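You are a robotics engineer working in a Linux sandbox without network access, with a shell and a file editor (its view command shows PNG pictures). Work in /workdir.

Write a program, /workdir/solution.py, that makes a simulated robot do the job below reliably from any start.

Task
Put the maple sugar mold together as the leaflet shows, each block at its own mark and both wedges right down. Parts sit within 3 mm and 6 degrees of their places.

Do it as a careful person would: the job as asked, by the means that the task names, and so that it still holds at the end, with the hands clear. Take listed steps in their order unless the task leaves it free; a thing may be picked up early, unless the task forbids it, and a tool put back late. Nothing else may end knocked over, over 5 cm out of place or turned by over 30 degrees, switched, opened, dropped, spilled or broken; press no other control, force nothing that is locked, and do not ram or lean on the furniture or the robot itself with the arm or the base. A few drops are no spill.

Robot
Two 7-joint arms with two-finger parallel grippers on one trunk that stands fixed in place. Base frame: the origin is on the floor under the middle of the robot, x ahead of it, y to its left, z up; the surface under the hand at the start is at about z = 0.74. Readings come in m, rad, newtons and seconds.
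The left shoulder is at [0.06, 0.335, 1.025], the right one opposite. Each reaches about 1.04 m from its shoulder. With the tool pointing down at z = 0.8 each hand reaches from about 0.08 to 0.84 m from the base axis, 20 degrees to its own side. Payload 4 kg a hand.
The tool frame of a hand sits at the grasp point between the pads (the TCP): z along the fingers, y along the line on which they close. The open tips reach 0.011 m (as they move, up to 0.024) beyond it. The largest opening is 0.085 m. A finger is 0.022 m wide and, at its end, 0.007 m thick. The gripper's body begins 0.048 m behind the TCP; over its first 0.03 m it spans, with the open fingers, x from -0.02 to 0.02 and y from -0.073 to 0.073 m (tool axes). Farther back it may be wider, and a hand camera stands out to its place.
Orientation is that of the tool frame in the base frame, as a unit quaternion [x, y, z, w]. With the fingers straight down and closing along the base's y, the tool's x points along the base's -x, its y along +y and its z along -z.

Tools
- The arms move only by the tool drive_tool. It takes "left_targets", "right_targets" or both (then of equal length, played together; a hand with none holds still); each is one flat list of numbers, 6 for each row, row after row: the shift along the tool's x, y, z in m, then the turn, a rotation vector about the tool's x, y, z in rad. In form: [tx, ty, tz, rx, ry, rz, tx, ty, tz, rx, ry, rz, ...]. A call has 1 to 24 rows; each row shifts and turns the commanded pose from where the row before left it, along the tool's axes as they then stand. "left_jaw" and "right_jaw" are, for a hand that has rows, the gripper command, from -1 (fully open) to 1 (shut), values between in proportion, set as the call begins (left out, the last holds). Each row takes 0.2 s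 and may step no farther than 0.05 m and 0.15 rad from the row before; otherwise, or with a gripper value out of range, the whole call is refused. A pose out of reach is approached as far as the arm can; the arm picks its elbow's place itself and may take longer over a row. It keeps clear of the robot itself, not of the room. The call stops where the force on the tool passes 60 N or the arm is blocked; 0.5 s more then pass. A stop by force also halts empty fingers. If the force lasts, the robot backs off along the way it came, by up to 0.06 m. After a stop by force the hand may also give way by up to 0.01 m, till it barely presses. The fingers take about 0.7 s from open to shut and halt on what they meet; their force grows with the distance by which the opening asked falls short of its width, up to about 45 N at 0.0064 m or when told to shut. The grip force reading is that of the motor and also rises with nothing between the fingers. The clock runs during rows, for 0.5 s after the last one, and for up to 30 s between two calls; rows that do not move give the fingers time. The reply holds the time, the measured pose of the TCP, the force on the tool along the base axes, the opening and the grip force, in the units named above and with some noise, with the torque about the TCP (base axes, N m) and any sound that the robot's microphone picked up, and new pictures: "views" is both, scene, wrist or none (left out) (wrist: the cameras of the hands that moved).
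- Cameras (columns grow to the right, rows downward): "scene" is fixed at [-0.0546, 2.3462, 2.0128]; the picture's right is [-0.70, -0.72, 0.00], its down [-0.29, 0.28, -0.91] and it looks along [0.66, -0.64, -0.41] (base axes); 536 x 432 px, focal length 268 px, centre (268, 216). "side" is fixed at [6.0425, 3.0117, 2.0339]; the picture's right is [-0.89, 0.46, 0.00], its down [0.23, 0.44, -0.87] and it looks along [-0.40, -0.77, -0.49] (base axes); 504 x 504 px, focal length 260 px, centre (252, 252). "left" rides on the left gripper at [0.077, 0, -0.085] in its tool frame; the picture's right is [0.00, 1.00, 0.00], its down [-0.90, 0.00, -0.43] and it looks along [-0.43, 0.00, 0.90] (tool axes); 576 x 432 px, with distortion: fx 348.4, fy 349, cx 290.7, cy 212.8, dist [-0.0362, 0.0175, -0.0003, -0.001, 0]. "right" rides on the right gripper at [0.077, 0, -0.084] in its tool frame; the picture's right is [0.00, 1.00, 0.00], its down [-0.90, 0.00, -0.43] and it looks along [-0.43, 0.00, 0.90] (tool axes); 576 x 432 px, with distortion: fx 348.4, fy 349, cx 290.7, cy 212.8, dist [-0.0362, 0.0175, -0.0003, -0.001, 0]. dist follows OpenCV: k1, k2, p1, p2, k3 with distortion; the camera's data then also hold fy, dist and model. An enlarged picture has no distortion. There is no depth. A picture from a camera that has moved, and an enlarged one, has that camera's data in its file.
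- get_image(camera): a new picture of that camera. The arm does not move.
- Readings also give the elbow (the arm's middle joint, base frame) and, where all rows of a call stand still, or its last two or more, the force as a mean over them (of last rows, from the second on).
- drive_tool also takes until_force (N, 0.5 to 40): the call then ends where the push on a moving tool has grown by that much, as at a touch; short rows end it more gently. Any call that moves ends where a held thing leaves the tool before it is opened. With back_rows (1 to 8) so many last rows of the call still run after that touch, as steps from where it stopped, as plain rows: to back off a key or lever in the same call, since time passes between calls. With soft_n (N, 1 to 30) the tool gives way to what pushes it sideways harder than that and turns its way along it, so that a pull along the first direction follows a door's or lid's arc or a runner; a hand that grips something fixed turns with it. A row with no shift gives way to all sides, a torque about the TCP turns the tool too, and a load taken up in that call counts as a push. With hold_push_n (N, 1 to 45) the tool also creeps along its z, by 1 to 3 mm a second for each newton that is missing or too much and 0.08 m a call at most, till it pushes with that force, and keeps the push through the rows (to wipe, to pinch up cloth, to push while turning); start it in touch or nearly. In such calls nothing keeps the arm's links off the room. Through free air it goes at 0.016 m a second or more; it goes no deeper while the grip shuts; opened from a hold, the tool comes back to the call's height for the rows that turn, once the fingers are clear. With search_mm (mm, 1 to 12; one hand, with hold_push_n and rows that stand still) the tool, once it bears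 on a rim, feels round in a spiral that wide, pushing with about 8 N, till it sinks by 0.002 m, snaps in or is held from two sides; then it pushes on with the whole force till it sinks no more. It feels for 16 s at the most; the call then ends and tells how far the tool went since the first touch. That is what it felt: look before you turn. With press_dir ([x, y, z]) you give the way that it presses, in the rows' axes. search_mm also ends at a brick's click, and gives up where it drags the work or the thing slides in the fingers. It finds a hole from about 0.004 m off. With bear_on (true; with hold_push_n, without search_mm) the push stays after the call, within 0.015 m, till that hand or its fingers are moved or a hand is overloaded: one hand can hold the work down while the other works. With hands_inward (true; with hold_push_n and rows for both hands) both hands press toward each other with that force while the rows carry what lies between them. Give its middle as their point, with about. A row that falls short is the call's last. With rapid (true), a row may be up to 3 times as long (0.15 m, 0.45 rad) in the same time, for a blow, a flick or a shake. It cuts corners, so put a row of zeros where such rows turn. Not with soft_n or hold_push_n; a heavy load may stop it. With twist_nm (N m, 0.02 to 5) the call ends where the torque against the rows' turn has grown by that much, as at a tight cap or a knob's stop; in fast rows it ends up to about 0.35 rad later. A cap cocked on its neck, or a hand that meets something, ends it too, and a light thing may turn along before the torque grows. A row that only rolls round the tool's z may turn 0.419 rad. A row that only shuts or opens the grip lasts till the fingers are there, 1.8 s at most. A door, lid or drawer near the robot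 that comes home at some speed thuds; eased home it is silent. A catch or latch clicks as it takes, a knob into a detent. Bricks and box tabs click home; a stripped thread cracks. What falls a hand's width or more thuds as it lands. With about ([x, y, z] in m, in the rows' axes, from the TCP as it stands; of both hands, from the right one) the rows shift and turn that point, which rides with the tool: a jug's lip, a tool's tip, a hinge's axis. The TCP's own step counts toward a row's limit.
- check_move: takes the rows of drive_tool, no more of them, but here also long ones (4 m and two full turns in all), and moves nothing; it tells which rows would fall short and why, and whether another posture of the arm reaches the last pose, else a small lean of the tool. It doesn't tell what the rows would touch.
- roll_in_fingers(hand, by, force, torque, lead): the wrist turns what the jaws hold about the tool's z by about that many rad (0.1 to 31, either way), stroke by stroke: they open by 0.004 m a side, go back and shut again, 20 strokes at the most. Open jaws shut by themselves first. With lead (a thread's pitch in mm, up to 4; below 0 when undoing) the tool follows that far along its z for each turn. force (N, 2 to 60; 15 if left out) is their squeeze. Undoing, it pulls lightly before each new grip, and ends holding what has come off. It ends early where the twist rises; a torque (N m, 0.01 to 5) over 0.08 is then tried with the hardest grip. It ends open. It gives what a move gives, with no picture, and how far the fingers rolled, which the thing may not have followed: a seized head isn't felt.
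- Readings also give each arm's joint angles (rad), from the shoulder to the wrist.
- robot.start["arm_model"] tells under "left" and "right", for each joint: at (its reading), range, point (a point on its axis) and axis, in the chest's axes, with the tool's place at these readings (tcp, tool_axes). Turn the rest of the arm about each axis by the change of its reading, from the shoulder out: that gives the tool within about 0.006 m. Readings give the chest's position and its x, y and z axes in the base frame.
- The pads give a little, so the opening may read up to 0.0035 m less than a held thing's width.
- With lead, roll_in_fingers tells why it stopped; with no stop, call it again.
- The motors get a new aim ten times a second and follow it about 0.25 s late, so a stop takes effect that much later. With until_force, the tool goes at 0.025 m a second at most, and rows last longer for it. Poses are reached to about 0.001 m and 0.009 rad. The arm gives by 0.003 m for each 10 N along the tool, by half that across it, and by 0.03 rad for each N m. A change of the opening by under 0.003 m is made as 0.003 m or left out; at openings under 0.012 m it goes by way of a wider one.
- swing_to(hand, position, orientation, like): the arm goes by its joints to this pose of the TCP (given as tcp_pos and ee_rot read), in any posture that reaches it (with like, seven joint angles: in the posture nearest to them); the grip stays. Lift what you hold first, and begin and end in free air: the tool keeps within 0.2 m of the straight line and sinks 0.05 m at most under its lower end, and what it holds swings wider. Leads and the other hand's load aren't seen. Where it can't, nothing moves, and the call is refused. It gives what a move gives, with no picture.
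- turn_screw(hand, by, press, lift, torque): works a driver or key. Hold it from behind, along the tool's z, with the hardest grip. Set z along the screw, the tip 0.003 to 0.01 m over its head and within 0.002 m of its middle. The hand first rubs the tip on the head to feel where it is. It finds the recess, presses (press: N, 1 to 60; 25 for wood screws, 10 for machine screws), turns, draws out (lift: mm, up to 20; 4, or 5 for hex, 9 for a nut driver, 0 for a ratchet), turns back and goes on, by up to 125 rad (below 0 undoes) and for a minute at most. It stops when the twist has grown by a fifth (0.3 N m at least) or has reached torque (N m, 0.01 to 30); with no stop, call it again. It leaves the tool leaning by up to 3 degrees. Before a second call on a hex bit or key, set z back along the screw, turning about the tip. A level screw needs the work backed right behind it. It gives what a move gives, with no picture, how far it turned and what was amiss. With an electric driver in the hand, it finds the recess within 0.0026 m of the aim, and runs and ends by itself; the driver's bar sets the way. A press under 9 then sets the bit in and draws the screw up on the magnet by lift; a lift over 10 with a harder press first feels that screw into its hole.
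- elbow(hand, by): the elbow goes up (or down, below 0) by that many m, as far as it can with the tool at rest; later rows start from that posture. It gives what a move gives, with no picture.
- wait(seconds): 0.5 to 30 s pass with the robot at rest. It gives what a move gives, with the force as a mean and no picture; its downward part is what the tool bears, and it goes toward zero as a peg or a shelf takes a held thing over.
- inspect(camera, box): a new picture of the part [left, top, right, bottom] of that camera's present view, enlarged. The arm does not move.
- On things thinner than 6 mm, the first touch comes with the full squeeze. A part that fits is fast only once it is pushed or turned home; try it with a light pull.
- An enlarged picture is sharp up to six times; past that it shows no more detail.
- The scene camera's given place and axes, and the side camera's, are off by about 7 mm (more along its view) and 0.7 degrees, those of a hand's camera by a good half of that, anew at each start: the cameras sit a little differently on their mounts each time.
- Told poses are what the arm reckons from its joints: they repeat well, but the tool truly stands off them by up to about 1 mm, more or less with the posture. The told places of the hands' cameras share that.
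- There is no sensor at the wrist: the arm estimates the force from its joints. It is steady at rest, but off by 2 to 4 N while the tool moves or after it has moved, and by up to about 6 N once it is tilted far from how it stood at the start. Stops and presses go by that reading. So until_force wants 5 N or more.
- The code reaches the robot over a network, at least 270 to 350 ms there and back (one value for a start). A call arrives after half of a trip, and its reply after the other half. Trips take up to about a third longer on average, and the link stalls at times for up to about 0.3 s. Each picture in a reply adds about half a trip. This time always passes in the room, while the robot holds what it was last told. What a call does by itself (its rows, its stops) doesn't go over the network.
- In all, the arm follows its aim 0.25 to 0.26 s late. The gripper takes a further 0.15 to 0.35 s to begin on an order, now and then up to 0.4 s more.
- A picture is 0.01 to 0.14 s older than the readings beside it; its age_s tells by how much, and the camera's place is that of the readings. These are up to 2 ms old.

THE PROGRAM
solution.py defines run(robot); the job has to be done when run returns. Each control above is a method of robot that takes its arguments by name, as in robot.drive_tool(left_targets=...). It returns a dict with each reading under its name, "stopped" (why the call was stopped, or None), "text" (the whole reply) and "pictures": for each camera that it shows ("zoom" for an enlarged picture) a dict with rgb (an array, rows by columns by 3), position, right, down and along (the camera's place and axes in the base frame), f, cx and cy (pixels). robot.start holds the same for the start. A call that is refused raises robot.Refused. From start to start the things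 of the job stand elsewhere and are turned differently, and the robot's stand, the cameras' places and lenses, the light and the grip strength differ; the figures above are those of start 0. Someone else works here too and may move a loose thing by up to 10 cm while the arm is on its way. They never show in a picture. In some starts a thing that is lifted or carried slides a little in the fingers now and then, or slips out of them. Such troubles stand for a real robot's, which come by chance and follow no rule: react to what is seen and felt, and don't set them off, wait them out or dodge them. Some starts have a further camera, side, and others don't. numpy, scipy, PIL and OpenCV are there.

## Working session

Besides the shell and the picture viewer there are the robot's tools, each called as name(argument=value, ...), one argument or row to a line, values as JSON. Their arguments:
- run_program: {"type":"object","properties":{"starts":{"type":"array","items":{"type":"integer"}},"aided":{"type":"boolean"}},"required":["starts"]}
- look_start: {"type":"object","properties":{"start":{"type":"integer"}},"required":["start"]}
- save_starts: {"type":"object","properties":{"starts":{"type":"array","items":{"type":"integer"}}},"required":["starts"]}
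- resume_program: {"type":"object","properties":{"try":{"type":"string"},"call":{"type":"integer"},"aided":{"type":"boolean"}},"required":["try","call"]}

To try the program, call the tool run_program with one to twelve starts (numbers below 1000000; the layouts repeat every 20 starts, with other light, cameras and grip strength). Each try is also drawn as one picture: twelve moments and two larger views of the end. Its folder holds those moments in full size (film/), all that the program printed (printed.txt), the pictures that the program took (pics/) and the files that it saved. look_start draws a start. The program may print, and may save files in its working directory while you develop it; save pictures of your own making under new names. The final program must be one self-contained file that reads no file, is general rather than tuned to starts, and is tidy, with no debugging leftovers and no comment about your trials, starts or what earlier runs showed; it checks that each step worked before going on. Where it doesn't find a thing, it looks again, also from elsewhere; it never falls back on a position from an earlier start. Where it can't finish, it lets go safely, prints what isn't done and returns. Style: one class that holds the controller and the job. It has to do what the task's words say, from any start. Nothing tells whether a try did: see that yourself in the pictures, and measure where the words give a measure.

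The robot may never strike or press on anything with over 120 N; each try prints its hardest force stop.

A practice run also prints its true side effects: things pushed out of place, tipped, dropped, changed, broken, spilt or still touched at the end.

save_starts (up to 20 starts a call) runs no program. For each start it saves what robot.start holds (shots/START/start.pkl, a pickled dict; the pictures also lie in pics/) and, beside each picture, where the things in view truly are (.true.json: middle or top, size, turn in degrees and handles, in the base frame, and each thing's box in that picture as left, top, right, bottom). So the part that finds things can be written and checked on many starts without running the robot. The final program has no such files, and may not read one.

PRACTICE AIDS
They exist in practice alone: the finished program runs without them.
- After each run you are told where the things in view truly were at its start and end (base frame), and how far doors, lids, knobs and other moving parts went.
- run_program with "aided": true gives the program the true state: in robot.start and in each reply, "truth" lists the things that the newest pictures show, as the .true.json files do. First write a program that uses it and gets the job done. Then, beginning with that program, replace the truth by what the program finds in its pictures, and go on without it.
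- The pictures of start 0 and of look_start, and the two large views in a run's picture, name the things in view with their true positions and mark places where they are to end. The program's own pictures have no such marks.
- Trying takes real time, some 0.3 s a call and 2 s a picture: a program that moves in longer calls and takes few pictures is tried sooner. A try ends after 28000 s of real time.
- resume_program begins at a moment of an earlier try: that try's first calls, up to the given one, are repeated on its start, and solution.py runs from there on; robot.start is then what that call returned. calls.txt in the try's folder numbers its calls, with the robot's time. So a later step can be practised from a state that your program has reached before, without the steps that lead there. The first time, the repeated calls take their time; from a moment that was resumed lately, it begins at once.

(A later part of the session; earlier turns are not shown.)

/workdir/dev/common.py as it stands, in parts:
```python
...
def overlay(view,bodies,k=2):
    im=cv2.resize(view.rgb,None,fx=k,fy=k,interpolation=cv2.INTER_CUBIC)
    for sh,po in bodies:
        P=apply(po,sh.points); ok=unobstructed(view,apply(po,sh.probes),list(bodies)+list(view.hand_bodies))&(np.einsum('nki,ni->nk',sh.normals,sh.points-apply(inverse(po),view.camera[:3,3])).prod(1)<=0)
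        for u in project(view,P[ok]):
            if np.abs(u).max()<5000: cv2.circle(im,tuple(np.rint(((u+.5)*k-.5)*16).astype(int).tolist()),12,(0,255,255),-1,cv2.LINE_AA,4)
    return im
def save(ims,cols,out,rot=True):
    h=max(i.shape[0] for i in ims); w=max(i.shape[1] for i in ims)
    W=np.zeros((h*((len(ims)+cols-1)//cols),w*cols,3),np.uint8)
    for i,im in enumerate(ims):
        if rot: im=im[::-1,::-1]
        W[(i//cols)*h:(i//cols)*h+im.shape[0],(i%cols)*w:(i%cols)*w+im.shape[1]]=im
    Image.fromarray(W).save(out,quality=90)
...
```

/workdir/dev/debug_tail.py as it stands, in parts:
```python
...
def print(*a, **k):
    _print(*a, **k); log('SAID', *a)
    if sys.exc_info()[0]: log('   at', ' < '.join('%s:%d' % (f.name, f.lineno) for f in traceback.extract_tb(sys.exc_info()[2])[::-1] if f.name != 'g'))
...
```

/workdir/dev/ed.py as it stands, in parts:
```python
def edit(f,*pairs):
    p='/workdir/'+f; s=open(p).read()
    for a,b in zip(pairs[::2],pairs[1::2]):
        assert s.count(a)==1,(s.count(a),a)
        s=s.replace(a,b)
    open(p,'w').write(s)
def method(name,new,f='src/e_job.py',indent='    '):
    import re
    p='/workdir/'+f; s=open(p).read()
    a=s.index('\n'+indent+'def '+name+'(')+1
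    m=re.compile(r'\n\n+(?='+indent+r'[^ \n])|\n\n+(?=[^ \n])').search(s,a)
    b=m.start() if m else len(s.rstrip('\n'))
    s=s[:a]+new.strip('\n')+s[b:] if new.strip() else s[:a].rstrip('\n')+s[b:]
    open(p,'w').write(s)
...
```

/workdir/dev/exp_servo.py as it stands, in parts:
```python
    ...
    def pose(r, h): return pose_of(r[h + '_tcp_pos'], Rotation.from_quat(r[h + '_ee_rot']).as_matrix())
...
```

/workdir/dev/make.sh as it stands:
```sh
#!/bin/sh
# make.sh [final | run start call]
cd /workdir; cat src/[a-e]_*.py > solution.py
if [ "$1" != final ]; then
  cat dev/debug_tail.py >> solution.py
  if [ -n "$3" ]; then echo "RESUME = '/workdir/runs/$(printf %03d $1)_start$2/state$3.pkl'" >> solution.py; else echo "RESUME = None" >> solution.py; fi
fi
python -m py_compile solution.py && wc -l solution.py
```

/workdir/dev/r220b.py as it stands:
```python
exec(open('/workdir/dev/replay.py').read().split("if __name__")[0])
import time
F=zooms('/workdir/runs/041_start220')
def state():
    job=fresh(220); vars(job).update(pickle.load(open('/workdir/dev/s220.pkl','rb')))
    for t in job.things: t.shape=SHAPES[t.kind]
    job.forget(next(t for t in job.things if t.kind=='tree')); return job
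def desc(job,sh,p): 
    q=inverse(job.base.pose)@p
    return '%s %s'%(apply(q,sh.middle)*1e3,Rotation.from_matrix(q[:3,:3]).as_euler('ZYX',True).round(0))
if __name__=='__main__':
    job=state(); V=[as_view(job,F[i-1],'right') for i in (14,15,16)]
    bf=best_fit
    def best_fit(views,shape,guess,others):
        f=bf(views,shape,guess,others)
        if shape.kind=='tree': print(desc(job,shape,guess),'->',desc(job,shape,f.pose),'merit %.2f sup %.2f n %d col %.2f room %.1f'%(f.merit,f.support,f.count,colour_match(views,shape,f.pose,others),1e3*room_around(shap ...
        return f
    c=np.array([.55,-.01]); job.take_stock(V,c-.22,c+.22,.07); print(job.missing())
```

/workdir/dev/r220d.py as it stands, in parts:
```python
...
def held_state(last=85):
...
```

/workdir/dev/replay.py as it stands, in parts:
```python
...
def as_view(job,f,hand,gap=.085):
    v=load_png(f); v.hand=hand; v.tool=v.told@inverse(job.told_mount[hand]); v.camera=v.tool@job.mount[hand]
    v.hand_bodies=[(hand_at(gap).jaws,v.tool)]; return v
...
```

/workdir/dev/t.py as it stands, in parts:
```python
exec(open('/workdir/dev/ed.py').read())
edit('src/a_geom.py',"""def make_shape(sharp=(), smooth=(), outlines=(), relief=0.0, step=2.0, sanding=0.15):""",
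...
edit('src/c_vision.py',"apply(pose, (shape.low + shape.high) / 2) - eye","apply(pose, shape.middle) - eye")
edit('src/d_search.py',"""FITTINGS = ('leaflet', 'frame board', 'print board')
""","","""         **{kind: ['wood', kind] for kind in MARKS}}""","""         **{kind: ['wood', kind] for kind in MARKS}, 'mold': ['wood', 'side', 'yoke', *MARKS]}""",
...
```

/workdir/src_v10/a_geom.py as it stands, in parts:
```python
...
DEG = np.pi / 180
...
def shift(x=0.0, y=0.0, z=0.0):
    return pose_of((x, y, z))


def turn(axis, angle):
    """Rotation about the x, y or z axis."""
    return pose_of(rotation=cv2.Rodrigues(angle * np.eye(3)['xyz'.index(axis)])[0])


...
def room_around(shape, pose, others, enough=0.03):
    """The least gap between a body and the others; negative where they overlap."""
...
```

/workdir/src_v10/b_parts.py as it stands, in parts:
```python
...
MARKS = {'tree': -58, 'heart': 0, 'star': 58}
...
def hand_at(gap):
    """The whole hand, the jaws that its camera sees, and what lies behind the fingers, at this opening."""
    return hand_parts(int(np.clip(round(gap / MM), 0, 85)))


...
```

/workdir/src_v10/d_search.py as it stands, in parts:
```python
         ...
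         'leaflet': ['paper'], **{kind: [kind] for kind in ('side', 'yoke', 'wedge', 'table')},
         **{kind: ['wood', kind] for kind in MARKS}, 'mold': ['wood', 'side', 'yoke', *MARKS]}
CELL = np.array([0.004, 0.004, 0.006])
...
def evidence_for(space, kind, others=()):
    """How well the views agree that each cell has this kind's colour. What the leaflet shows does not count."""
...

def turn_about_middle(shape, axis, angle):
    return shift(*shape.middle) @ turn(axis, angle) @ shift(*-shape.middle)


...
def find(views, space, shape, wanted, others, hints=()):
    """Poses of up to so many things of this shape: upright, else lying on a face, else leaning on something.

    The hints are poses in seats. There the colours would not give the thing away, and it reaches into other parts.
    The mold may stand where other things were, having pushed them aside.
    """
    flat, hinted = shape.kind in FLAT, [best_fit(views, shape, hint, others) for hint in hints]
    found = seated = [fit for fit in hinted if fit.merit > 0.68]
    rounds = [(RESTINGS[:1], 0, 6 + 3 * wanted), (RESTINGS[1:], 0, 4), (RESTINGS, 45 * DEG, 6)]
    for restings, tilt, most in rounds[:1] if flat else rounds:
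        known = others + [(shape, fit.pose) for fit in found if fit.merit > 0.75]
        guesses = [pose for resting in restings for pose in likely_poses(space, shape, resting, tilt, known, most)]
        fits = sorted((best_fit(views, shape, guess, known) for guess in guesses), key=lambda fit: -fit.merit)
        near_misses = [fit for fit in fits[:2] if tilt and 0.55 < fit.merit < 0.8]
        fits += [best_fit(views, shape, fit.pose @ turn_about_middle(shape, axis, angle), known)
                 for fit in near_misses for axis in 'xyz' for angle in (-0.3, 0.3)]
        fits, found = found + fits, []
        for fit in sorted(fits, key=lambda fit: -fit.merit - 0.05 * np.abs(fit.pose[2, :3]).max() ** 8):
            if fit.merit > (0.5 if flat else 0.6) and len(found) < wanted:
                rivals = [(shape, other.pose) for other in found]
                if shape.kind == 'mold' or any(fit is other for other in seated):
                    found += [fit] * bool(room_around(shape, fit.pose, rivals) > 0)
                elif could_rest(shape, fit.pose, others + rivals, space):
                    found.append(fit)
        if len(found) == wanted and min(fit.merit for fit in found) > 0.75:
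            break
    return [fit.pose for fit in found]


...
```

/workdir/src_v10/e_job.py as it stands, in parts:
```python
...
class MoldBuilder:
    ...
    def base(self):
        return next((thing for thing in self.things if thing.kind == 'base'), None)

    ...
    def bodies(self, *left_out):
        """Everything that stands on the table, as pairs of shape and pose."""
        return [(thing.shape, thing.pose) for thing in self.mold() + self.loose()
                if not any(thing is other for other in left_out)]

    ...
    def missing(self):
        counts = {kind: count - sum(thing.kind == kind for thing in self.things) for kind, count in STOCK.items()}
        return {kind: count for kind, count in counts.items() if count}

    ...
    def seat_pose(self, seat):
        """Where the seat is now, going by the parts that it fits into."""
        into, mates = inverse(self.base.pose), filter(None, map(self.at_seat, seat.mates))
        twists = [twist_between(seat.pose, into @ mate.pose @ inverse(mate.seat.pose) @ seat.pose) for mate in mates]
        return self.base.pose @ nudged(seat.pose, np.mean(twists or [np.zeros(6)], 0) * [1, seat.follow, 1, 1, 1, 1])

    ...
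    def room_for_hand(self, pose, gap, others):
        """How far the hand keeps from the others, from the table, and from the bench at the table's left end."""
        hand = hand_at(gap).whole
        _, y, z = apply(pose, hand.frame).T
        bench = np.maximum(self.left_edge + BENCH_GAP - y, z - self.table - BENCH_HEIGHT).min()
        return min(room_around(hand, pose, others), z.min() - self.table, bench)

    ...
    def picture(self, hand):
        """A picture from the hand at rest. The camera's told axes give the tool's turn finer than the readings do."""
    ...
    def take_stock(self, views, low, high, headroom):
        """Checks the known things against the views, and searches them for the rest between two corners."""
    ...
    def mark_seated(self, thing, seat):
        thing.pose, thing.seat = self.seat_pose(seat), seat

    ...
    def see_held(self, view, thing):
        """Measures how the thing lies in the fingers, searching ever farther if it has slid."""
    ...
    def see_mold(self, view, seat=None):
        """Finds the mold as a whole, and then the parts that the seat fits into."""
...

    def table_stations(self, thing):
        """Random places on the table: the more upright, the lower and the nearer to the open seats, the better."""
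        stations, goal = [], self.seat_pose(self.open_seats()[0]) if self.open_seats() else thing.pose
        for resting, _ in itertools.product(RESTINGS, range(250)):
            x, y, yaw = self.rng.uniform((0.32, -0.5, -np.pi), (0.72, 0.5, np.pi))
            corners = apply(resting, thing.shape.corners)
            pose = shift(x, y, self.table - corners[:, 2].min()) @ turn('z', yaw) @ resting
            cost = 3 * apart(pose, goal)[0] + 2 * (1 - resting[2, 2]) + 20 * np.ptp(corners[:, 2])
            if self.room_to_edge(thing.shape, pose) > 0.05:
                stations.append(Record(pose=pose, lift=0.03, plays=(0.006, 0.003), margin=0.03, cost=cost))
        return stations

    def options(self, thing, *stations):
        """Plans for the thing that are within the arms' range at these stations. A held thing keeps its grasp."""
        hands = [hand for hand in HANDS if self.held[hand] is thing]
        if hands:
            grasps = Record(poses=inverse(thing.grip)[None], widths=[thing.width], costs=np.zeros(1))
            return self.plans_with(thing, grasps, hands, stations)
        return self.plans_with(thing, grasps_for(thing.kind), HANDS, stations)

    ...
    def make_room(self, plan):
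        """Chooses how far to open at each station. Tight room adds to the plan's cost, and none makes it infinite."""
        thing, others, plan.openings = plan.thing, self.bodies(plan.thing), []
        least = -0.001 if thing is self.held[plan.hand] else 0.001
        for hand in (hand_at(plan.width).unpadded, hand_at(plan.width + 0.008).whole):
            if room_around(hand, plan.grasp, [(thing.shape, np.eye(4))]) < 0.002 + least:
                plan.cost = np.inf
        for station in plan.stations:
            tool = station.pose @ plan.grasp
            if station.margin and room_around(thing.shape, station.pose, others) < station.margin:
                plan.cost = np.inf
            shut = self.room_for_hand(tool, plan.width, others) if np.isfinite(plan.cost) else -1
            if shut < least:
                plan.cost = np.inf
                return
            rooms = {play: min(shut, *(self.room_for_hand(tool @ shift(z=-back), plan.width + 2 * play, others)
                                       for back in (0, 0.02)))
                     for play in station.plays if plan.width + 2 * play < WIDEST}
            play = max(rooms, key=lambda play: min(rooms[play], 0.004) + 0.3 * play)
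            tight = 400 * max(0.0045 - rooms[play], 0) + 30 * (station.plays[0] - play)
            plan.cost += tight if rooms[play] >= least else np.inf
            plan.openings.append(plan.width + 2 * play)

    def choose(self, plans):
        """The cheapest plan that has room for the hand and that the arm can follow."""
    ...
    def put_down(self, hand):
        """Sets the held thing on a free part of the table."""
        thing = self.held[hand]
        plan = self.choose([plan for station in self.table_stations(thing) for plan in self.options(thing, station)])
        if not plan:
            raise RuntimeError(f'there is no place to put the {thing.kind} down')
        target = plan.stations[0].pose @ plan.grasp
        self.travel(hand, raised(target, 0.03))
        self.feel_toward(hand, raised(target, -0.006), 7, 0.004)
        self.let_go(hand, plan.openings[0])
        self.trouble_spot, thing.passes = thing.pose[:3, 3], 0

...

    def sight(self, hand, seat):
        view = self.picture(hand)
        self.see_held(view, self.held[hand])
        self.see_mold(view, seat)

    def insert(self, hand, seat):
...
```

```bash
cd /workdir && head -30 src/a_geom.py && cat > /tmp/e1.py <<'EOF'
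exec(open('/workdir/dev/ed.py').read())
edit('src/d_search.py',
"""         **{kind: ['wood', kind] for kind in MARKS}, 'mold': ['wood', 'side', 'yoke', *MARKS]}""",
"""         **{kind: ['wood', kind] for kind in MARKS}, **{f'{kind} motif': [kind] for kind in MARKS},
         'mold': ['wood', 'side', 'yoke', *MARKS]}""",
"""def turn_about_middle(shape, axis, angle):""",
"""def motif_poses(space, shape, others):
    \"\"\"Upright poses of a block under the largest patch of its motif's colour, which shows even on the wooden base.\"\"\"
    evidence = cv2.blur(evidence_for(space, f'{shape.kind} motif', others), (5, 5))
    peak = space.low + np.unravel_index(evidence.argmax(), space.size) * CELL
    return [shift(*peak) @ turn('z', yaw * DEG) @ shift(z=-shape.high[2]) for yaw in range(0, 360, 20)]


def turn_about_middle(shape, axis, angle):""",
"""        fits = sorted((best_fit(views, shape, guess, known) for guess in guesses), key=lambda fit: -fit.merit)
""",
"""        guesses += motif_poses(space, shape, known) if tilt and shape.kind in MARKS else []
        fits = sorted((best_fit(views, shape, guess, known) for guess in guesses), key=lambda fit: -fit.merit)
""")
edit('src/e_job.py',
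"""    def table_stations(self, thing):
        \"\"\"Random places on the table: the more upright, the lower and the nearer to the open seats, the better.\"\"\"
""",
"""    def table_stations(self, thing, level):
        \"\"\"Random places at this level: the more upright, the lower and the nearer to the open seats, the better.\"\"\"
""",
"shift(x, y, self.table - corners[:, 2].min())", "shift(x, y, level - corners[:, 2].min())",
"""        least = -0.001 if thing is self.held[plan.hand] else 0.001
        for hand in (hand_at(plan.width).unpadded, hand_at(plan.width + 0.008).whole):
            if room_around(hand, plan.grasp, [(thing.shape, np.eye(4))]) < 0.002 + least:
                plan.cost = np.inf
""",
"""        held = thing is self.held[plan.hand]
        least = -0.001 if held else 0.001
        for hand in () if held else (hand_at(plan.width).unpadded, hand_at(plan.width + 0.008).whole):
            if room_around(hand, plan.grasp, [(thing.shape, np.eye(4))]) < 0.003:
                plan.cost = np.inf
""",
"""        \"\"\"Sets the held thing on a free part of the table.\"\"\"
        thing = self.held[hand]
        plan = self.choose([plan for station in self.table_stations(thing) for plan in self.options(thing, station)])
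        if not plan:
            raise RuntimeError(f'there is no place to put the {thing.kind} down')
""",
"""        \"\"\"Sets the held thing on a free part of the table, or just over it if the fingers reach below the thing.\"\"\"
        thing = self.held[hand]
        for air in (0, 0.007, 0.014):
            stations = self.table_stations(thing, self.table + air)
            plan = self.choose([plan for station in stations for plan in self.options(thing, station)])
            if plan:
                break
        else:
            raise RuntimeError(f'there is no place to put the {thing.kind} down')
""",
"""        self.see_held(view, self.held[hand])
        self.see_mold(view, seat)
""",
"""        self.see_held(view, thing)
        self.see_mold(view, seat)
        if self.room_for_hand(self.seat_pose(seat) @ inverse(thing.grip), thing.width, self.bodies()) < -0.004:
            raise RuntimeError(f'the {thing.kind} has slid too far in the fingers to be set in')
""",
"""    def sight(self, hand, seat):
        view = self.picture(hand)
""",
"""    def sight(self, hand, seat):
        \"\"\"Measures the held part and the mold, and makes sure that the hand will still have room at the seat.\"\"\"
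        view, thing = self.picture(hand), self.held[hand]
""")
EOF
python /tmp/e1.py && diff -r src_v10 src | grep -c '^[<>]' && cat > dev/r220e.py <<'EOF'
exec(open('/workdir/dev/r220b.py').read().split("if __name__=='__main__'")[0])
import warnings; warnings.simplefilter('ignore')
sets=[[(i,'right') for i in (14,15,16)],[(i,'right') for i in range(14,22)]+[(i,'left') for i in range(22,27)],[(i,'right') for i in range(44,49)]+[(i,'left') for i in range(49,54)],[(i,'right') for i in (86,87,88)],[(i,'right') for i in range(98,103)]]
for S in sets:
    job=state(); V=[as_view(job,F[i-1],h) for i,h in S]
    if S[0][0]>80:
        job.mark_seated(next(t for t in job.things if t.kind=='star'),next(s for s in job.steps[0] if s.kind=='star'))
        job.held['left']=next(t for t in job.things if t.kind=='heart')
    t0=time.time(); c=np.array([.55,-.01])
    job.take_stock(V,*((c-.22,c+.22,.07) if len(S)<4 else ((.2,-.72),(1.05,.72),.06)))
    tr=[t for t in job.things if t.kind=='tree']
    print(S[0],job.missing(),[(desc(job,t.shape,t.pose),'%.2f'%best_fit(V,t.shape,t.pose,job.bodies(t)).merit) for t in tr],'%.0fs'%(time.time()-t0),flush=True)
    if tr and len(S)<4: save([overlay(v,[(t.shape,t.pose) for t in tr]) [200:700,300:900] for v in V],3,'/workdir/pics/o%d.jpg'%S[0][0])
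EOF
time python dev/r220e.py
```

```text
"""Puts the maple sugar mold together with two arms and their hand cameras."""
import heapq
import itertools
from contextlib import suppress
from functools import lru_cache
from types import SimpleNamespace as Record

import cv2
import numpy as np
from numpy.linalg import inv as inverse
from scipy.optimize import least_squares
from scipy.spatial import ConvexHull
from scipy.spatial.transform import Rotation

MM = 1e-3
DEG = np.pi / 180
UP = np.array([0.0, 0.0, 1.0])


# ---------------------------------------------------------------- poses (4 x 4 matrices)

def pose_of(position=(0, 0, 0), rotation=np.eye(3)):
    pose = np.eye(4)
    pose[:3, :3], pose[:3, 3] = rotation, position
    return pose


def shift(x=0.0, y=0.0, z=0.0):
    return pose_of((x, y, z))

41
(14, 'right') {} [('[-40.14  18.25  30.96] [55. 12. -0.]', '0.76')] 40s
(14, 'right') {} [('[-40.32  18.1   30.67] [55. 12. -0.]', '0.75')] 46s
(44, 'right') {} [('[-40.38  18.22  30.52] [55. 12. -1.]', '0.80')] 49s
(86, 'right') {} [('[-55.67  20.95  30.99] [90. 12. -1.]', '0.74')] 34s
(98, 'right') {} [('[-55.56  20.86  30.71] [90. 11. -3.]', '0.78')] 7s
real	2m57.446s
user	5m18.855s
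sys	0m0.820s
```

```bash
cd /workdir && cat > dev/r220f.py <<'EOF'
exec(open('/workdir/dev/r220d.py').read().split("if __name__=='__main__':\n    job,heart")[0])
job,heart=held_state()
for air in (0,.007,.014):
    plan=job.choose([p for s in job.table_stations(heart,job.table+air) for p in job.options(heart,s)]); print(air,plan and (plan.stations[0].pose[:3,3],plan.stations[0].pose[2,2],plan.openings))
job.active='left'; job.setbacks=1; job.trouble_spot=heart.pose[:3,3].copy()
for t in job.things: del t.shape
pickle.dump(({k:v for k,v in vars(job).items() if k not in('robot','readings','park','can_work_at')},0,0),open('/workdir/dev/s220h.pkl','wb'))
EOF
python dev/r220f.py | tail -3; grep inspect runs/041_start220/calls.txt | sed -n '13p;14p;85p;86p'; n=$(grep inspect runs/041_start220/calls.txt | sed -n 13p | cut -d' ' -f1); sed -n "$n,$((n+14))p" runs/041_start220/calls.txt; cat dev/debug_tail.py; dev/make.sh; sed -i "s#^RESUME = None#RESUME = '/workdir/dev/s220h.pkl'#" solution.py
```

```text
0 None
0.007 None
0.014 (array([0.41, 0.15, 0.75]), np.float64(1.0), [0.060200000000000004])
64 116.2 s inspect
72 128.5 s inspect
403 861.0 s inspect
411 878.1 s inspect
64 116.2 s inspect
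65 116.8 s check_move
66 117.1 s check_move
67 120.7 s drive_tool
68 122.7 s drive_tool
69 123.2 s check_move
70 126.8 s drive_tool
71 128.1 s wait
72 128.5 s inspect
73 129.0 s check_move
74 134.7 s drive_tool
75 138.6 s drive_tool
76 139.9 s wait
77 140.2 s inspect
78 140.8 s check_move


# ======== development only
import pickle, time, traceback, sys
np.set_printoptions(precision=2, suppress=True, linewidth=200)
K6 = np.array([1e3] * 3 + [1 / DEG] * 3)
LOG = open('log.txt', 'w')
def log(*a): _print(*a, file=LOG, flush=True)
_print = print
def print(*a, **k):
    _print(*a, **k); log('SAID', *a)
    if sys.exc_info()[0]: log('   at', ' < '.join('%s:%d' % (f.name, f.lineno) for f in traceback.extract_tb(sys.exc_info()[2])[::-1] if f.name != 'g'))
STATE = Record(n=0, calls=0, view=None, job=None, depth=0, drops=0)
def wrap_method(name, before=None, after=None):
    f = getattr(MoldBuilder, name)
    if isinstance(vars(MoldBuilder)[name], staticmethod): f = lambda self, *a, f=f: f(*a)
    def g(self, *a, **k):
        if before: before(self, *a, **k)
        t = time.process_time()
        r = f(self, *a, **k)
        if after: after(self, r, time.process_time() - t, *a, **k)
        return r
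    setattr(MoldBuilder, name, g)
def snap(self):
    v = STATE.view
    if v is not None:
        pickle.dump(dict(camera=v.camera, tool=v.tool, focal=v.focal, centre=v.centre, hand=v.hand, gap=STATE.gap, mount=self.mount[v.hand],
                         bodies=[(t.kind, t.pose.copy(), t.seat.name if t.seat else None) for t in self.things]), open('v%03d.pkl' % v.n, 'wb'))
def after_picture(self, v, dt, hand):
    v.n = STATE.n; STATE.view = v; STATE.gap = self.gap(hand); snap(self)
    log('  pic', v.n, hand)
wrap_method('picture', after=after_picture)
_fit = fit_pose
FITLOG = []
def fit_pose(views, shape, guess, spread, others=(), search=True):
    r = _fit(views, shape, guess, spread, others, search)
    STATE.lastfit = r
    if STATE.depth == 0: FITLOG.append((shape.kind, r))
    return r
def before_see(self, *a): FITLOG.clear(); STATE.before = {id(t): t.pose for t in self.things}
def after_see(self, r, dt, view, thing=None, *a):
    snap(self)
    t = thing if hasattr(thing, 'shape') else self.base
    f = next((f for k, f in FITLOG if np.allclose(f.pose, t.pose, atol=1e-7)), FITLOG[0][1])
    mates = [(k, '%.2f' % g.support, g.count) for k, g in FITLOG if k != 'mold'] if t is self.base else ''
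    log('    see', t.kind, '%.2f' % f.support, f.count, 'n%d' % len(FITLOG), twist_between(STATE.before[id(t)], t.pose) * K6, *[' '.join(map(str, m)) for m in mates])
for _n in ('see_thing', 'see_held', 'see_mold'): wrap_method(_n, before_see, after_see)
def quiet(self, *a): STATE.depth += 1; STATE.before = {id(t): t.pose for t in self.things}; STATE.keep = list(self.things)
def loud(self, r, dt, *a):
    STATE.depth -= 1; snap(self)
    log('STOCK %.0fs' % dt, 'missing', self.missing(), 'lost', self.mold_lost, 'table %.4f' % self.table)
    for t in self.things:
        if id(t) not in STATE.before or max(apart(STATE.before[id(t)], t.pose) / np.array([.003, .06])) > 1:
            log('    +', t.kind, apply(t.pose, t.shape.middle) * 1e3, Rotation.from_matrix(t.pose[:3, :3]).as_euler('ZYX', True).round(0), t.seat.name if t.seat else '')
wrap_method('take_stock', quiet, loud)
def after_choose(self, p, dt, options):
    if p is None: return log('CHOOSE none of', len(options), '%.1fs' % dt)
    log('CHOOSE', describe(p), 'of', len(options), '%.1fs' % dt)
def describe(p):
    return ' '.join(map(str, (p.thing.kind, p.hand, [s.seat.name for s in p.stations if hasattr(s, 'seat')], 'cost %.2f' % p.cost, 'tip', (p.grasp @ shift(z=tip_depth(p.width)))[:3, 3] * 1e3, 'dir', p.grasp[:3, 2],
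        'w %.0f' % (p.width * 1e3), np.round(np.array(p.openings) * 1e3), 'lean', np.round([np.arccos(-(s.pose @ p.grasp)[2, 2]) / DEG for s in p.stations]))))
wrap_method('choose', after=after_choose)
wrap_method('plan_pass', after=lambda self, r, dt, *a: log('PASS %.1fs' % dt, *((describe(r[0]), '\n   ->', describe(r[1]), '\n   at', r[2][:3, 3], [(r[2] @ p.grasp)[:3, 2] for p in r[:2]]) if r else ['none'])))
def after_sight(self, r, dt, hand, seat):
    o = self.offset_from(seat, self.held[hand]) * 1e3; log('   offset', o.min(0), o.max(0))
wrap_method('sight', after=after_sight)
def after_seated(self, r, dt, t, s):
    snap(self); log('SEATED', s.name)
def after_fit_in_seat(self, f, dt, views, t, s):
    o = self.offset_from(s, Record(kind=t.kind, shape=t.shape, pose=f.pose)) * 1e3
    if f.support < 0.62 or np.abs(o).max() > 4 or len(views) == 1 or not self.open_seats(): log('   check', s.name[-12:], '%.2f' % f.support, f.count, o.min(0).round(1), o.max(0).round(1))
wrap_method('fit_in_seat', after=after_fit_in_seat)
wrap_method('left_its_seat', after=lambda self, r, dt, views, t: r and log('   STRAY', t.seat.name))
wrap_method('mark_seated', after=after_seated)
for _n in ('recover', 'put_down', 'hand_over', 'survey', 'press_home'): wrap_method(_n, before=lambda self, *a, n=_n: log(n.upper()))
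def after_aim(self, r, dt, hand, asked):
    R, k = self.readings, STATE.last
    e = np.linspace(SHOULDER['left'], R['left_elbow'], 10); d = np.linalg.norm(np.c_[e[:, 0] - .27, np.maximum(min(self.left_edge, 1) + .05 - e[:, 1], 0), np.maximum(e[:, 2] - 1.02, 0)], axis=1).min()
    STATE.rail = min(getattr(STATE, 'rail', 9), d)
    if 'blocked' in (R['stopped'] or ''): _print('BLOCKED', R['stopped'])
    log('  drive t%.0f' % R['t'], hand[0], len(k[hand + '_targets']) // 6, 'err', twist_between(asked, self.tool[hand]) * K6, 'F', np.array(R[hand + '_wrist_force']).round(1), 'gap %.1f' % (self.gap(hand) * 1e3), ('q %s est %.1f el %s' % (np.round(R[hand + '_joint angles'], 1), wrist_angles(hand, self.tool[hand])[2], np.round(R[hand + '_elbow'], 2))) if len(k[hand + '_targets']) > 36 and 'until_force' not in k else '',
        'SEARCH' if 'search_mm' in k else 'uf%d' % k['until_force'] if 'until_force' in k else '', R['stopped'] or '', [l for l in R['text'].split('\n') if 'sound' in l.lower() or 'heard' in l.lower()] or '')
wrap_method('follow_aim', after=after_aim)
class Counting:
    def __init__(self, robot): self.robot = robot; self.start = robot.start; self.Refused = robot.Refused
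    def __getattr__(self, name):
        def call(**k):
            STATE.calls += 1; STATE.last = k; STATE.n += name == 'inspect'
            r = getattr(self.robot, name)(**k)
            if name == 'check_move' and 'fall short' in r['text']: log('  CHECK', r['text'][:6], r['text'][r['text'].find('('):][:200], 'of', len(list(k.values())[0]) // 6)
            if name == 'swing_to': log('  SWING')
            return r
        return call
def checkpoint(self, *a):
    log('CHECKPOINT', STATE.calls)
    state = {k: v for k, v in vars(self).items() if k not in ('robot', 'readings')}
    shapes = [vars(t).pop('shape') for t in self.things]
    pickle.dump((state, STATE.calls, STATE.n), open('state%d.pkl' % STATE.calls, 'wb'))
    for t, s in zip(self.things, shapes): t.shape = s
wrap_method('advance', before=checkpoint)
_drive = MoldBuilder.drive
DICE = np.random.default_rng()
def dropping(self, hand, poses, gap=None, **options):
    t = self.held[hand]
    if DROPS and t and t.kind != 'base' and not self.held[OTHER[hand]] and sys._getframe(1).f_code.co_name == 'try_travel' and STATE.drops < DROPS[0] and DICE.random() < DROPS[1].get(t.kind, 0.15) and self.tool[hand][2, 3] < 0.95 and poses[-1][2, 3] < 0.95:
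        STATE.drops += 1; k = DICE.integers(1, len(poses) + 1)
        _drive(self, hand, poses[:k]); log('DROP', t.kind, t.pose[:3, 3], k, len(poses)); _print('DROP', t.kind)
        _drive(self, hand, [self.aim[hand]], t.width + 0.012); _drive(self, hand, [self.aim[hand]], 0); raise RuntimeError('caught again')
    _drive(self, hand, poses, gap, **options)
MoldBuilder.drive = dropping
DROPS = None
def run(robot):
    robot = Counting(robot)
    if RESUME:
        job = MoldBuilder.__new__(MoldBuilder); job.robot = robot
        state, STATE.calls, STATE.n = pickle.load(open(RESUME, 'rb')); job.done = False; job.left_edge = 0.504; vars(job).update(state); job.steps = leaflet_steps()
        seats = {s.name: s for s in itertools.chain(*job.steps)}
        for t in job.things: t.shape = SHAPES[t.kind]; t.seat = t.seat and seats[t.seat.name]
        job.note(robot.wait(seconds=0.5))
    else:
        job = MoldBuilder(robot)
    try:
        job.build()
    except Exception as e:
        log(traceback.format_exc()); print('CRASH', repr(e))
    print('seated', sum(bool(t.seat) for t in job.things), 't', job.readings['t'], 'cpu %.0f' % time.process_time(), 'rail %.2f edge %.2f' % (STATE.rail, job.left_edge))
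2033 solution.py
```

```bash
cd /workdir && sed -i 's/for air in (0, 0.007, 0.014):/for air in (0, 0.007, 0.014, 0.02):/' src/e_job.py && sed -i 's/        job.note(robot.wait(seconds=0.5))/        job.note(robot.wait(seconds=0.5)); job.aim = dict(job.tool)/' dev/debug_tail.py && dev/make.sh && sed -i "s#^RESUME = None#RESUME = '/workdir/dev/s220h.pkl'#" solution.py && tail -2 solution.py
```

```text
2033 solution.py
    print('seated', sum(bool(t.seat) for t in job.things), 't', job.readings['t'], 'cpu %.0f' % time.process_time(), 'rail %.2f edge %.2f' % (STATE.rail, job.left_edge))
RESUME = '/workdir/dev/s220h.pkl'
```

resume_program(
  try="041_start220",
  call=403,
)

```text
start 220: the program ran to its end; ended at 1802 s after 530 calls; force stops 0; side effects: none; picture: runs/043_start220/film.png
truly, at the start (base frame, m): mold base middle [0.504, -0.006, 0.771], turned -180.0 degrees; tree block middle [0.413, -0.384, 0.749], turned 95.0 degrees; heart block middle [0.522, -0.175, 0.756], turned -85.0 degrees; star block middle [0.525, -0.304, 0.76], turned 45.0 degrees; divider middle [0.61, -0.245, 0.783], turned -90.0 degrees; divider middle [0.61, -0.305, 0.783], turned -90.0 degrees; divider middle [0.61, -0.365, 0.783], turned -90.0 degrees; mold side middle [0.508, 0.32, 0.773], turned -90.0 degrees; yoke middle [0.62, 0.391, 0.773], turned 0.0 degrees; wedge middle [0.683, 0.354, 0.781], turned -90.0 degrees; mold side middle [0.56, 0.32, 0.773], turned 90.0 degrees; yoke middle [0.62, 0.247, 0.773], turned 0.0 degrees; wedge middle [0.683, 0.284, 0.781], turned -90.0 degrees; mold frame board middle [0.598, 0.32, 0.76], turned -90.0 degrees; mold print board middle [0.565, -0.305, 0.752], turned -90.0 degrees; sugar mold leaflet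 middle [0.847, 0.077, 0.873], turned -92.0 degrees
truly, at the end (base frame, m): mold base middle [0.524, -0.009, 0.771], turned 179.0 degrees; tree block middle [0.583, -0.013, 0.767], turned 179.0 degrees; heart block middle [0.525, -0.012, 0.767], turned 179.0 degrees; star block middle [0.467, -0.012, 0.767], turned -180.0 degrees; divider middle [0.554, -0.013, 0.788], turned 179.0 degrees; divider middle [0.496, -0.012, 0.788], turned 179.0 degrees; divider middle [0.438, -0.011, 0.788], turned 180.0 degrees; mold side middle [0.525, 0.025, 0.78], turned 179.0 degrees; yoke middle [0.638, -0.009, 0.793], turned 179.0 degrees; wedge middle [0.412, 0.04, 0.804], turned -1.0 degrees; mold side middle [0.524, -0.049, 0.78], turned -1.0 degrees; yoke middle [0.412, -0.007, 0.793], turned 179.0 degrees; wedge middle [0.639, 0.038, 0.804], turned 179.0 degrees; mold print board middle [0.565, -0.305, 0.752], turned -90.0 degrees; mold frame board middle [0.598, 0.32, 0.76], turned -90.0 degrees; battery charger middle [0.46, 0.78, 0.89], turned 90.0 degrees
Setback: the heart slipped out of the left hand.
Setback: the tree had to be put down for a new hold.
The mold is put together.
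seated 12 t 1802.3 cpu 67 rail 0.33 edge 0.60
```

```bash
cd /workdir; ls runs | tail -4; grep -v "^  drive\|^    see\|^  pic\|offset" runs/043_start220/log.txt | head -70; head -40 runs/043_start220/log.txt | cut -c1-220
```

```text
041_start227
041_start228
041_start229
043_start220
CHECKPOINT 1
RECOVER
STOCK 22s missing {} lost False table 0.7399
    + tree [577.48 -30.89 770.77] [-91.  12.  -1.] 
CHECKPOINT 18
CHOOSE none of 1 0.1s
PASS 0.5s none
PUT_DOWN
CHOOSE none of 158 0.1s
CHOOSE none of 146 0.1s
CHOOSE heart left [] cost 1.96 tip [-8.33  0.2  -5.55] dir [ 0.34  0.01 -0.94] w 48 [60.] lean [20.] of 136 0.1s
SAID Setback: the heart slipped out of the left hand.
   at check_holds:1076 < drive:1088 < dropping:2015 < try_travel:1179 < travel:1185 < put_down:1688 < deliver:1660 < advance:1868 < build:1892
CHECKPOINT 23
RECOVER
   check star block 0.00 0 [0. 0. 0.] [0. 0. 0.]
STOCK 3s missing {} lost False table 0.7399
    + heart [430.58 293.21 749.38] [137.   3.   0.] 
CHECKPOINT 36
CHOOSE none of 800 1.8s
PASS 4.1s none
CHOOSE tree left [] cost 1.55 tip [ 0.  -0.   6.5] dir [ 0. -0. -1.] w 48 [70.] lean [12.] of 800 0.1s
CHECKPOINT 52
CHOOSE none of 1 0.0s
PASS 0.5s none
PUT_DOWN
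CHOOSE tree left [] cost 1.25 tip [0.36 0.93 6.94] dir [ 0.  0. -1.] w 48 [60.] lean [0.] of 166 0.0s
SAID Setback: the tree had to be put down for a new hold.
   at deliver:1661 < advance:1868 < build:1892
CHECKPOINT 58
RECOVER
STOCK 1s missing {} lost False table 0.7399
    + tree [ 348.17 -178.62  748.48] [165.   0.   0.] 
CHECKPOINT 75
CHOOSE tree left ['tree block'] cost 1.33 tip [0.  0.  4.5] dir [ 0.  0. -1.] w 54 [76. 64.] lean [1. 0.] of 1600 0.2s
CHECKPOINT 92
CHOOSE tree left ['tree block'] cost 0.91 tip [-0.8   0.53  5.07] dir [ 0.01 -0.   -1.  ] w 54 [64.] lean [1.] of 1 0.0s
   check tree block 0.86 177 [ 0.2 -0.8 -1.4] [ 0.6 -0.4 -1.1]
SEATED tree block
CHECKPOINT 115
CHOOSE heart left ['heart block'] cost 0.99 tip [0.  0.  4.5] dir [ 0.  0. -1.] w 54 [76. 64.] lean [3. 0.] of 800 0.1s
CHECKPOINT 130
CHOOSE heart left ['heart block'] cost 0.03 tip [-0.02  0.31  4.54] dir [-0.01  0.   -1.  ] w 54 [64.] lean [0.] of 1 0.0s
   check heart block 0.92 230 [ 0.2 -0.1 -0.9] [ 0.4 -0.  -0.4]
SEATED heart block
CHECKPOINT 147
CHOOSE side left ['marked-edge side'] cost 0.68 tip [-12.    0.   21.5] dir [ 0.  0. -1.] w 18 [40. 28.] lean [0. 0.] of 2916 0.7s
CHECKPOINT 162
CHOOSE side left ['marked-edge side'] cost 0.00 tip [-11.62   0.38  21.77] dir [-0. -0. -1.] w 18 [28.] lean [0.] of 2 0.0s
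   check ed-edge side 0.89 330 [ 0.2 -1.  -0.3] [0.4 0.7 0.2]
SEATED marked-edge side
CHECKPOINT 184
CHOOSE side left ['plain-edge side'] cost 0.74 tip [-0.   0.  26.5] dir [ 0.  0. -1.] w 18 [40. 28.] lean [1. 0.] of 800 0.1s
CHECKPOINT 200
CHOOSE side left ['plain-edge side'] cost 0.01 tip [ 0.47 -0.12 25.92] dir [ 0.    0.02 -1.  ] w 18 [28.] lean [1.] of 1 0.0s
   check in-edge side 0.88 328 [ 0.2 -1.2 -1.5] [ 0.4 -0.6 -0.7]
SEATED plain-edge side
CHECKPOINT 222
CHOOSE divider right ['divider after the tree'] cost 0.79 tip [ 0.   0.  36.5] dir [ 0. -0. -1.] w 8 [30. 18.] lean [0. 0.] of 10206 0.4s
CHECKPOINT 239
CHOOSE divider right ['divider after the tree'] cost 0.00 tip [-0.16  1.19 36.09] dir [ 0.01  0.   -1.  ] w 8 [18.] lean [0.] of 6 0.0s
   check ter the tree 0.86 123 [-0.7 -0.1  0.5] [-0.1 -0.   0.6]
SEATED divider after the tree
CHECKPOINT 257
CHOOSE divider right ['divider after the heart'] cost 0.79 tip [ 0.   0.  36.5] dir [ 0. -0. -1.] w 8 [30. 18.] lean [0. 0.] of 4096 0.0s
CHECKPOINT 272
CHOOSE divider right ['divider after the heart'] cost 0.00 tip [ 0.18 -0.76 36.12] dir [-0.01 -0.   -1.  ] w 8 [18.] lean [0.] of 4 0.0s
   check er the heart 0.92 121 [-0.6  0.2 -0. ] [-0.3  0.3  0. ]
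SEATED divider after the heart
CHECKPOINT 302
CHECKPOINT 1
RECOVER
  drive t864 l 5 err [ 2.6   3.3  -4.7   0.   -0.11  0.  ] F [ 1.2  1.5 -0.2] gap 53.7    
  drive t870 l 19 err [ 0.4 -0.2  0.6 -0.   0.  -0.1] F [-0.1  0.3 -0.8] gap 53.7 q [-0.6  0.1 -0.4  1.8  0.   1.2  2.2] est 2.2 el [0.09 0.36 1.44]   
  drive t876 r 24 err [ 0.46 -0.12  0.18 -0.11  0.28 -0.27] F [-0.8  1.   0.9] gap 85.3 q [ 0.4  0.5 -0.   1.4 -0.   1.2 -1.6] est -1.6 el [ 0.25 -0.25  1.39]   
  drive t878 r 4 err [ 0.31 -0.07  0.43 -0.12  0.07 -0.18] F [-0.3  0.6  1. ] gap 85.3    
  pic 1 right
  drive t886 r 24 err [ 0.2   0.02  0.36  0.16 -0.23  0.27] F [-1.2  0.3  1.9] gap 85.3 q [ 0.1  0.7 -0.7  1.4  0.4  1.1  0.6] est 1.0 el [ 0.33 -0.31  1.35]   
  drive t890 r 16 err [ 0.05 -0.33 -0.2   0.13  0.21 -0.24] F [ 0.5 -1.   1.8] gap 85.3 q [ 0.3  1.1 -1.   0.7  0.7  1.8  2.4] est 2.8 el [ 0.43 -0.23  1.21]   
  pic 2 right
  drive t895 r 11 err [ 0.56  0.08  0.23 -0.06 -0.1   0.14] F [ 1.4 -0.4  1.2] gap 85.3 q [ 0.3  0.8 -0.9  1.3  0.6  1.4  1.4] est 1.8 el [ 0.34 -0.25  1.33]   
  pic 3 right
STOCK 22s missing {} lost False table 0.7399
    + tree [577.48 -30.89 770.77] [-91.  12.  -1.] 
CHECKPOINT 18
CHOOSE none of 1 0.1s
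  drive t923 r 14 err [-0.5  -0.6   0.    0.09 -0.06  0.2 ] F [-0.2  1.1  2.5] gap 85.3 q [-1.1  0.2 -1.   1.8  0.2  1.2  2. ] est 2.2 el [ 0.09 -0.4   1.44]   
PASS 0.5s none
PUT_DOWN
CHOOSE none of 158 0.1s
CHOOSE none of 146 0.1s
CHOOSE heart left [] cost 1.96 tip [-8.33  0.2  -5.55] dir [ 0.34  0.01 -0.94] w 48 [60.] lean [20.] of 136 0.1s
  drive t929 l 24 err [-17.59  98.72  79.37   2.37  -7.2  -77.  ] F [ 0.   1.3 -0.4] gap 3.1 q [-0.1  0.3 -0.3  1.9  0.1  1.1  0.2] est 0.3 el [0.19 0.35 1.42]  stopped in row 14 (left hand): the held thing left the tool
SAID Setback: the heart slipped out of the left hand.
   at check_holds:1076 < drive:1088 < dropping:2015 < try_travel:1179 < travel:1185 < put_down:1688 < deliver:1660 < advance:1868 < build:1892
CHECKPOINT 23
RECOVER
  drive t936 l 21 err [ 0.06 -0.52  0.18  0.02 -0.12  0.21] F [-0.1  1.3 -1.1] gap 85.3 q [-0.1  0.1  0.1  2.1 -0.1  1.  -1.9] est -1.9 el [0.09 0.34 1.44]   
  pic 4 left
  drive t943 l 24 err [-0.03  0.46 -0.11 -0.39  0.11 -0.38] F [-1.1  0.8 -1.2] gap 85.3 q [-0.2  0.1 -0.   2.1 -0.2  0.9  1.1] est 1.1 el [0.09 0.34 1.44]   
  drive t948 l 16 err [ 0.51 -0.41  0.2  -0.1   0.13 -0.05] F [ 0.8  1.  -0.3] gap 85.3 q [-0.2  0.4 -0.3  1.7 -0.   1.4  2.7] est 2.8 el [0.21 0.37 1.42]   
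  pic 5 left
  drive t953 l 11 err [ 0.01  0.    0.38 -0.12 -0.04  0.1 ] F [ 0.8 -0.5 -0.5] gap 85.3 q [ 0.1  0.1 -0.3  2.   0.1  1.   1.6] est 1.6 el [0.11 0.33 1.44]   
  pic 6 left
   check star block 0.00 0 [0. 0. 0.] [0. 0. 0.]
STOCK 3s missing {} lost False table 0.7399
    + heart [430.58 293.21 749.38] [137.   3.   0.] 
CHECKPOINT 36
CHOOSE none of 800 1.8s
  drive t962 l 7 err [-0.7  0.2  0.3 -0.   0.  -0.1] F [-0.9  0.7 -0.2] gap 85.3 q [-0.3  0.1 -0.   1.8  0.   1.2  2.2] est 2.2 el [0.1  0.35 1.44]   
```

```bash
cd /workdir && dev/make.sh final && rm -rf src_v11 && cp -r src src_v11 && echo "long lines: $(awk 'length>120' solution.py | wc -l)" && md5sum solution.py runs/041_start220/solution.py && (grep -n "open(\|pickle\|truth\|RESUME\|DROPS" solution.py || echo "no debug leftovers") && diff runs/041_start220/solution.py solution.py
```

```text
1906 solution.py
long lines: 0
b1fc89c8b8c06055864ebbde15343ebb  solution.py
d2b0d6b4c32ebf5f2a39f2b32b9e2186  runs/041_start220/solution.py
no debug leftovers
635c635,636
<          **{kind: ['wood', kind] for kind in MARKS}, 'mold': ['wood', 'side', 'yoke', *MARKS]}
---
>          **{kind: ['wood', kind] for kind in MARKS}, **{f'{kind} motif': [kind] for kind in MARKS},
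>          'mold': ['wood', 'side', 'yoke', *MARKS]}
764a766,772
> def motif_poses(space, shape, others):
>     """Upright poses of a block under the largest patch of its motif's colour, which shows even on the wooden base."""
>     evidence = cv2.blur(evidence_for(space, f'{shape.kind} motif', others), (5, 5))
>     peak = space.low + np.unravel_index(evidence.argmax(), space.size) * CELL
>     return [shift(*peak) @ turn('z', yaw * DEG) @ shift(z=-shape.high[2]) for yaw in range(0, 360, 20)]
> 
> 
870a879
>         guesses += motif_poses(space, shape, known) if tilt and shape.kind in MARKS else []
1413,1414c1422,1423
<     def table_stations(self, thing):
<         """Random places on the table: the more upright, the lower and the nearer to the open seats, the better."""
---
>     def table_stations(self, thing, level):
>         """Random places at this level: the more upright, the lower and the nearer to the open seats, the better."""
1419c1428
<             pose = shift(x, y, self.table - corners[:, 2].min()) @ turn('z', yaw) @ resting
---
>             pose = shift(x, y, level - corners[:, 2].min()) @ turn('z', yaw) @ resting
1450,1452c1459,1462
<         least = -0.001 if thing is self.held[plan.hand] else 0.001
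<         for hand in (hand_at(plan.width).unpadded, hand_at(plan.width + 0.008).whole):
<             if room_around(hand, plan.grasp, [(thing.shape, np.eye(4))]) < 0.002 + least:
---
>         held = thing is self.held[plan.hand]
>         least = -0.001 if held else 0.001
>         for hand in () if held else (hand_at(plan.width).unpadded, hand_at(plan.width + 0.008).whole):
>             if room_around(hand, plan.grasp, [(thing.shape, np.eye(4))]) < 0.003:
1668c1678
<         """Sets the held thing on a free part of the table."""
---
>         """Sets the held thing on a free part of the table, or just over it if the fingers reach below the thing."""
1670,1671c1680,1685
<         plan = self.choose([plan for station in self.table_stations(thing) for plan in self.options(thing, station)])
<         if not plan:
---
>         for air in (0, 0.007, 0.014, 0.02):
>             stations = self.table_stations(thing, self.table + air)
>             plan = self.choose([plan for station in stations for plan in self.options(thing, station)])
>             if plan:
>                 break
>         else:
1685,1686c1699,1701
<         view = self.picture(hand)
<         self.see_held(view, self.held[hand])
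---
>         """Measures the held part and the mold, and makes sure that the hand will still have room at the seat."""
>         view, thing = self.picture(hand), self.held[hand]
>         self.see_held(view, thing)
1687a1703,1704
>         if self.room_for_hand(self.seat_pose(seat) @ inverse(thing.grip), thing.width, self.bodies()) < -0.004:
>             raise RuntimeError(f'the {thing.kind} has slid too far in the fingers to be set in')
```

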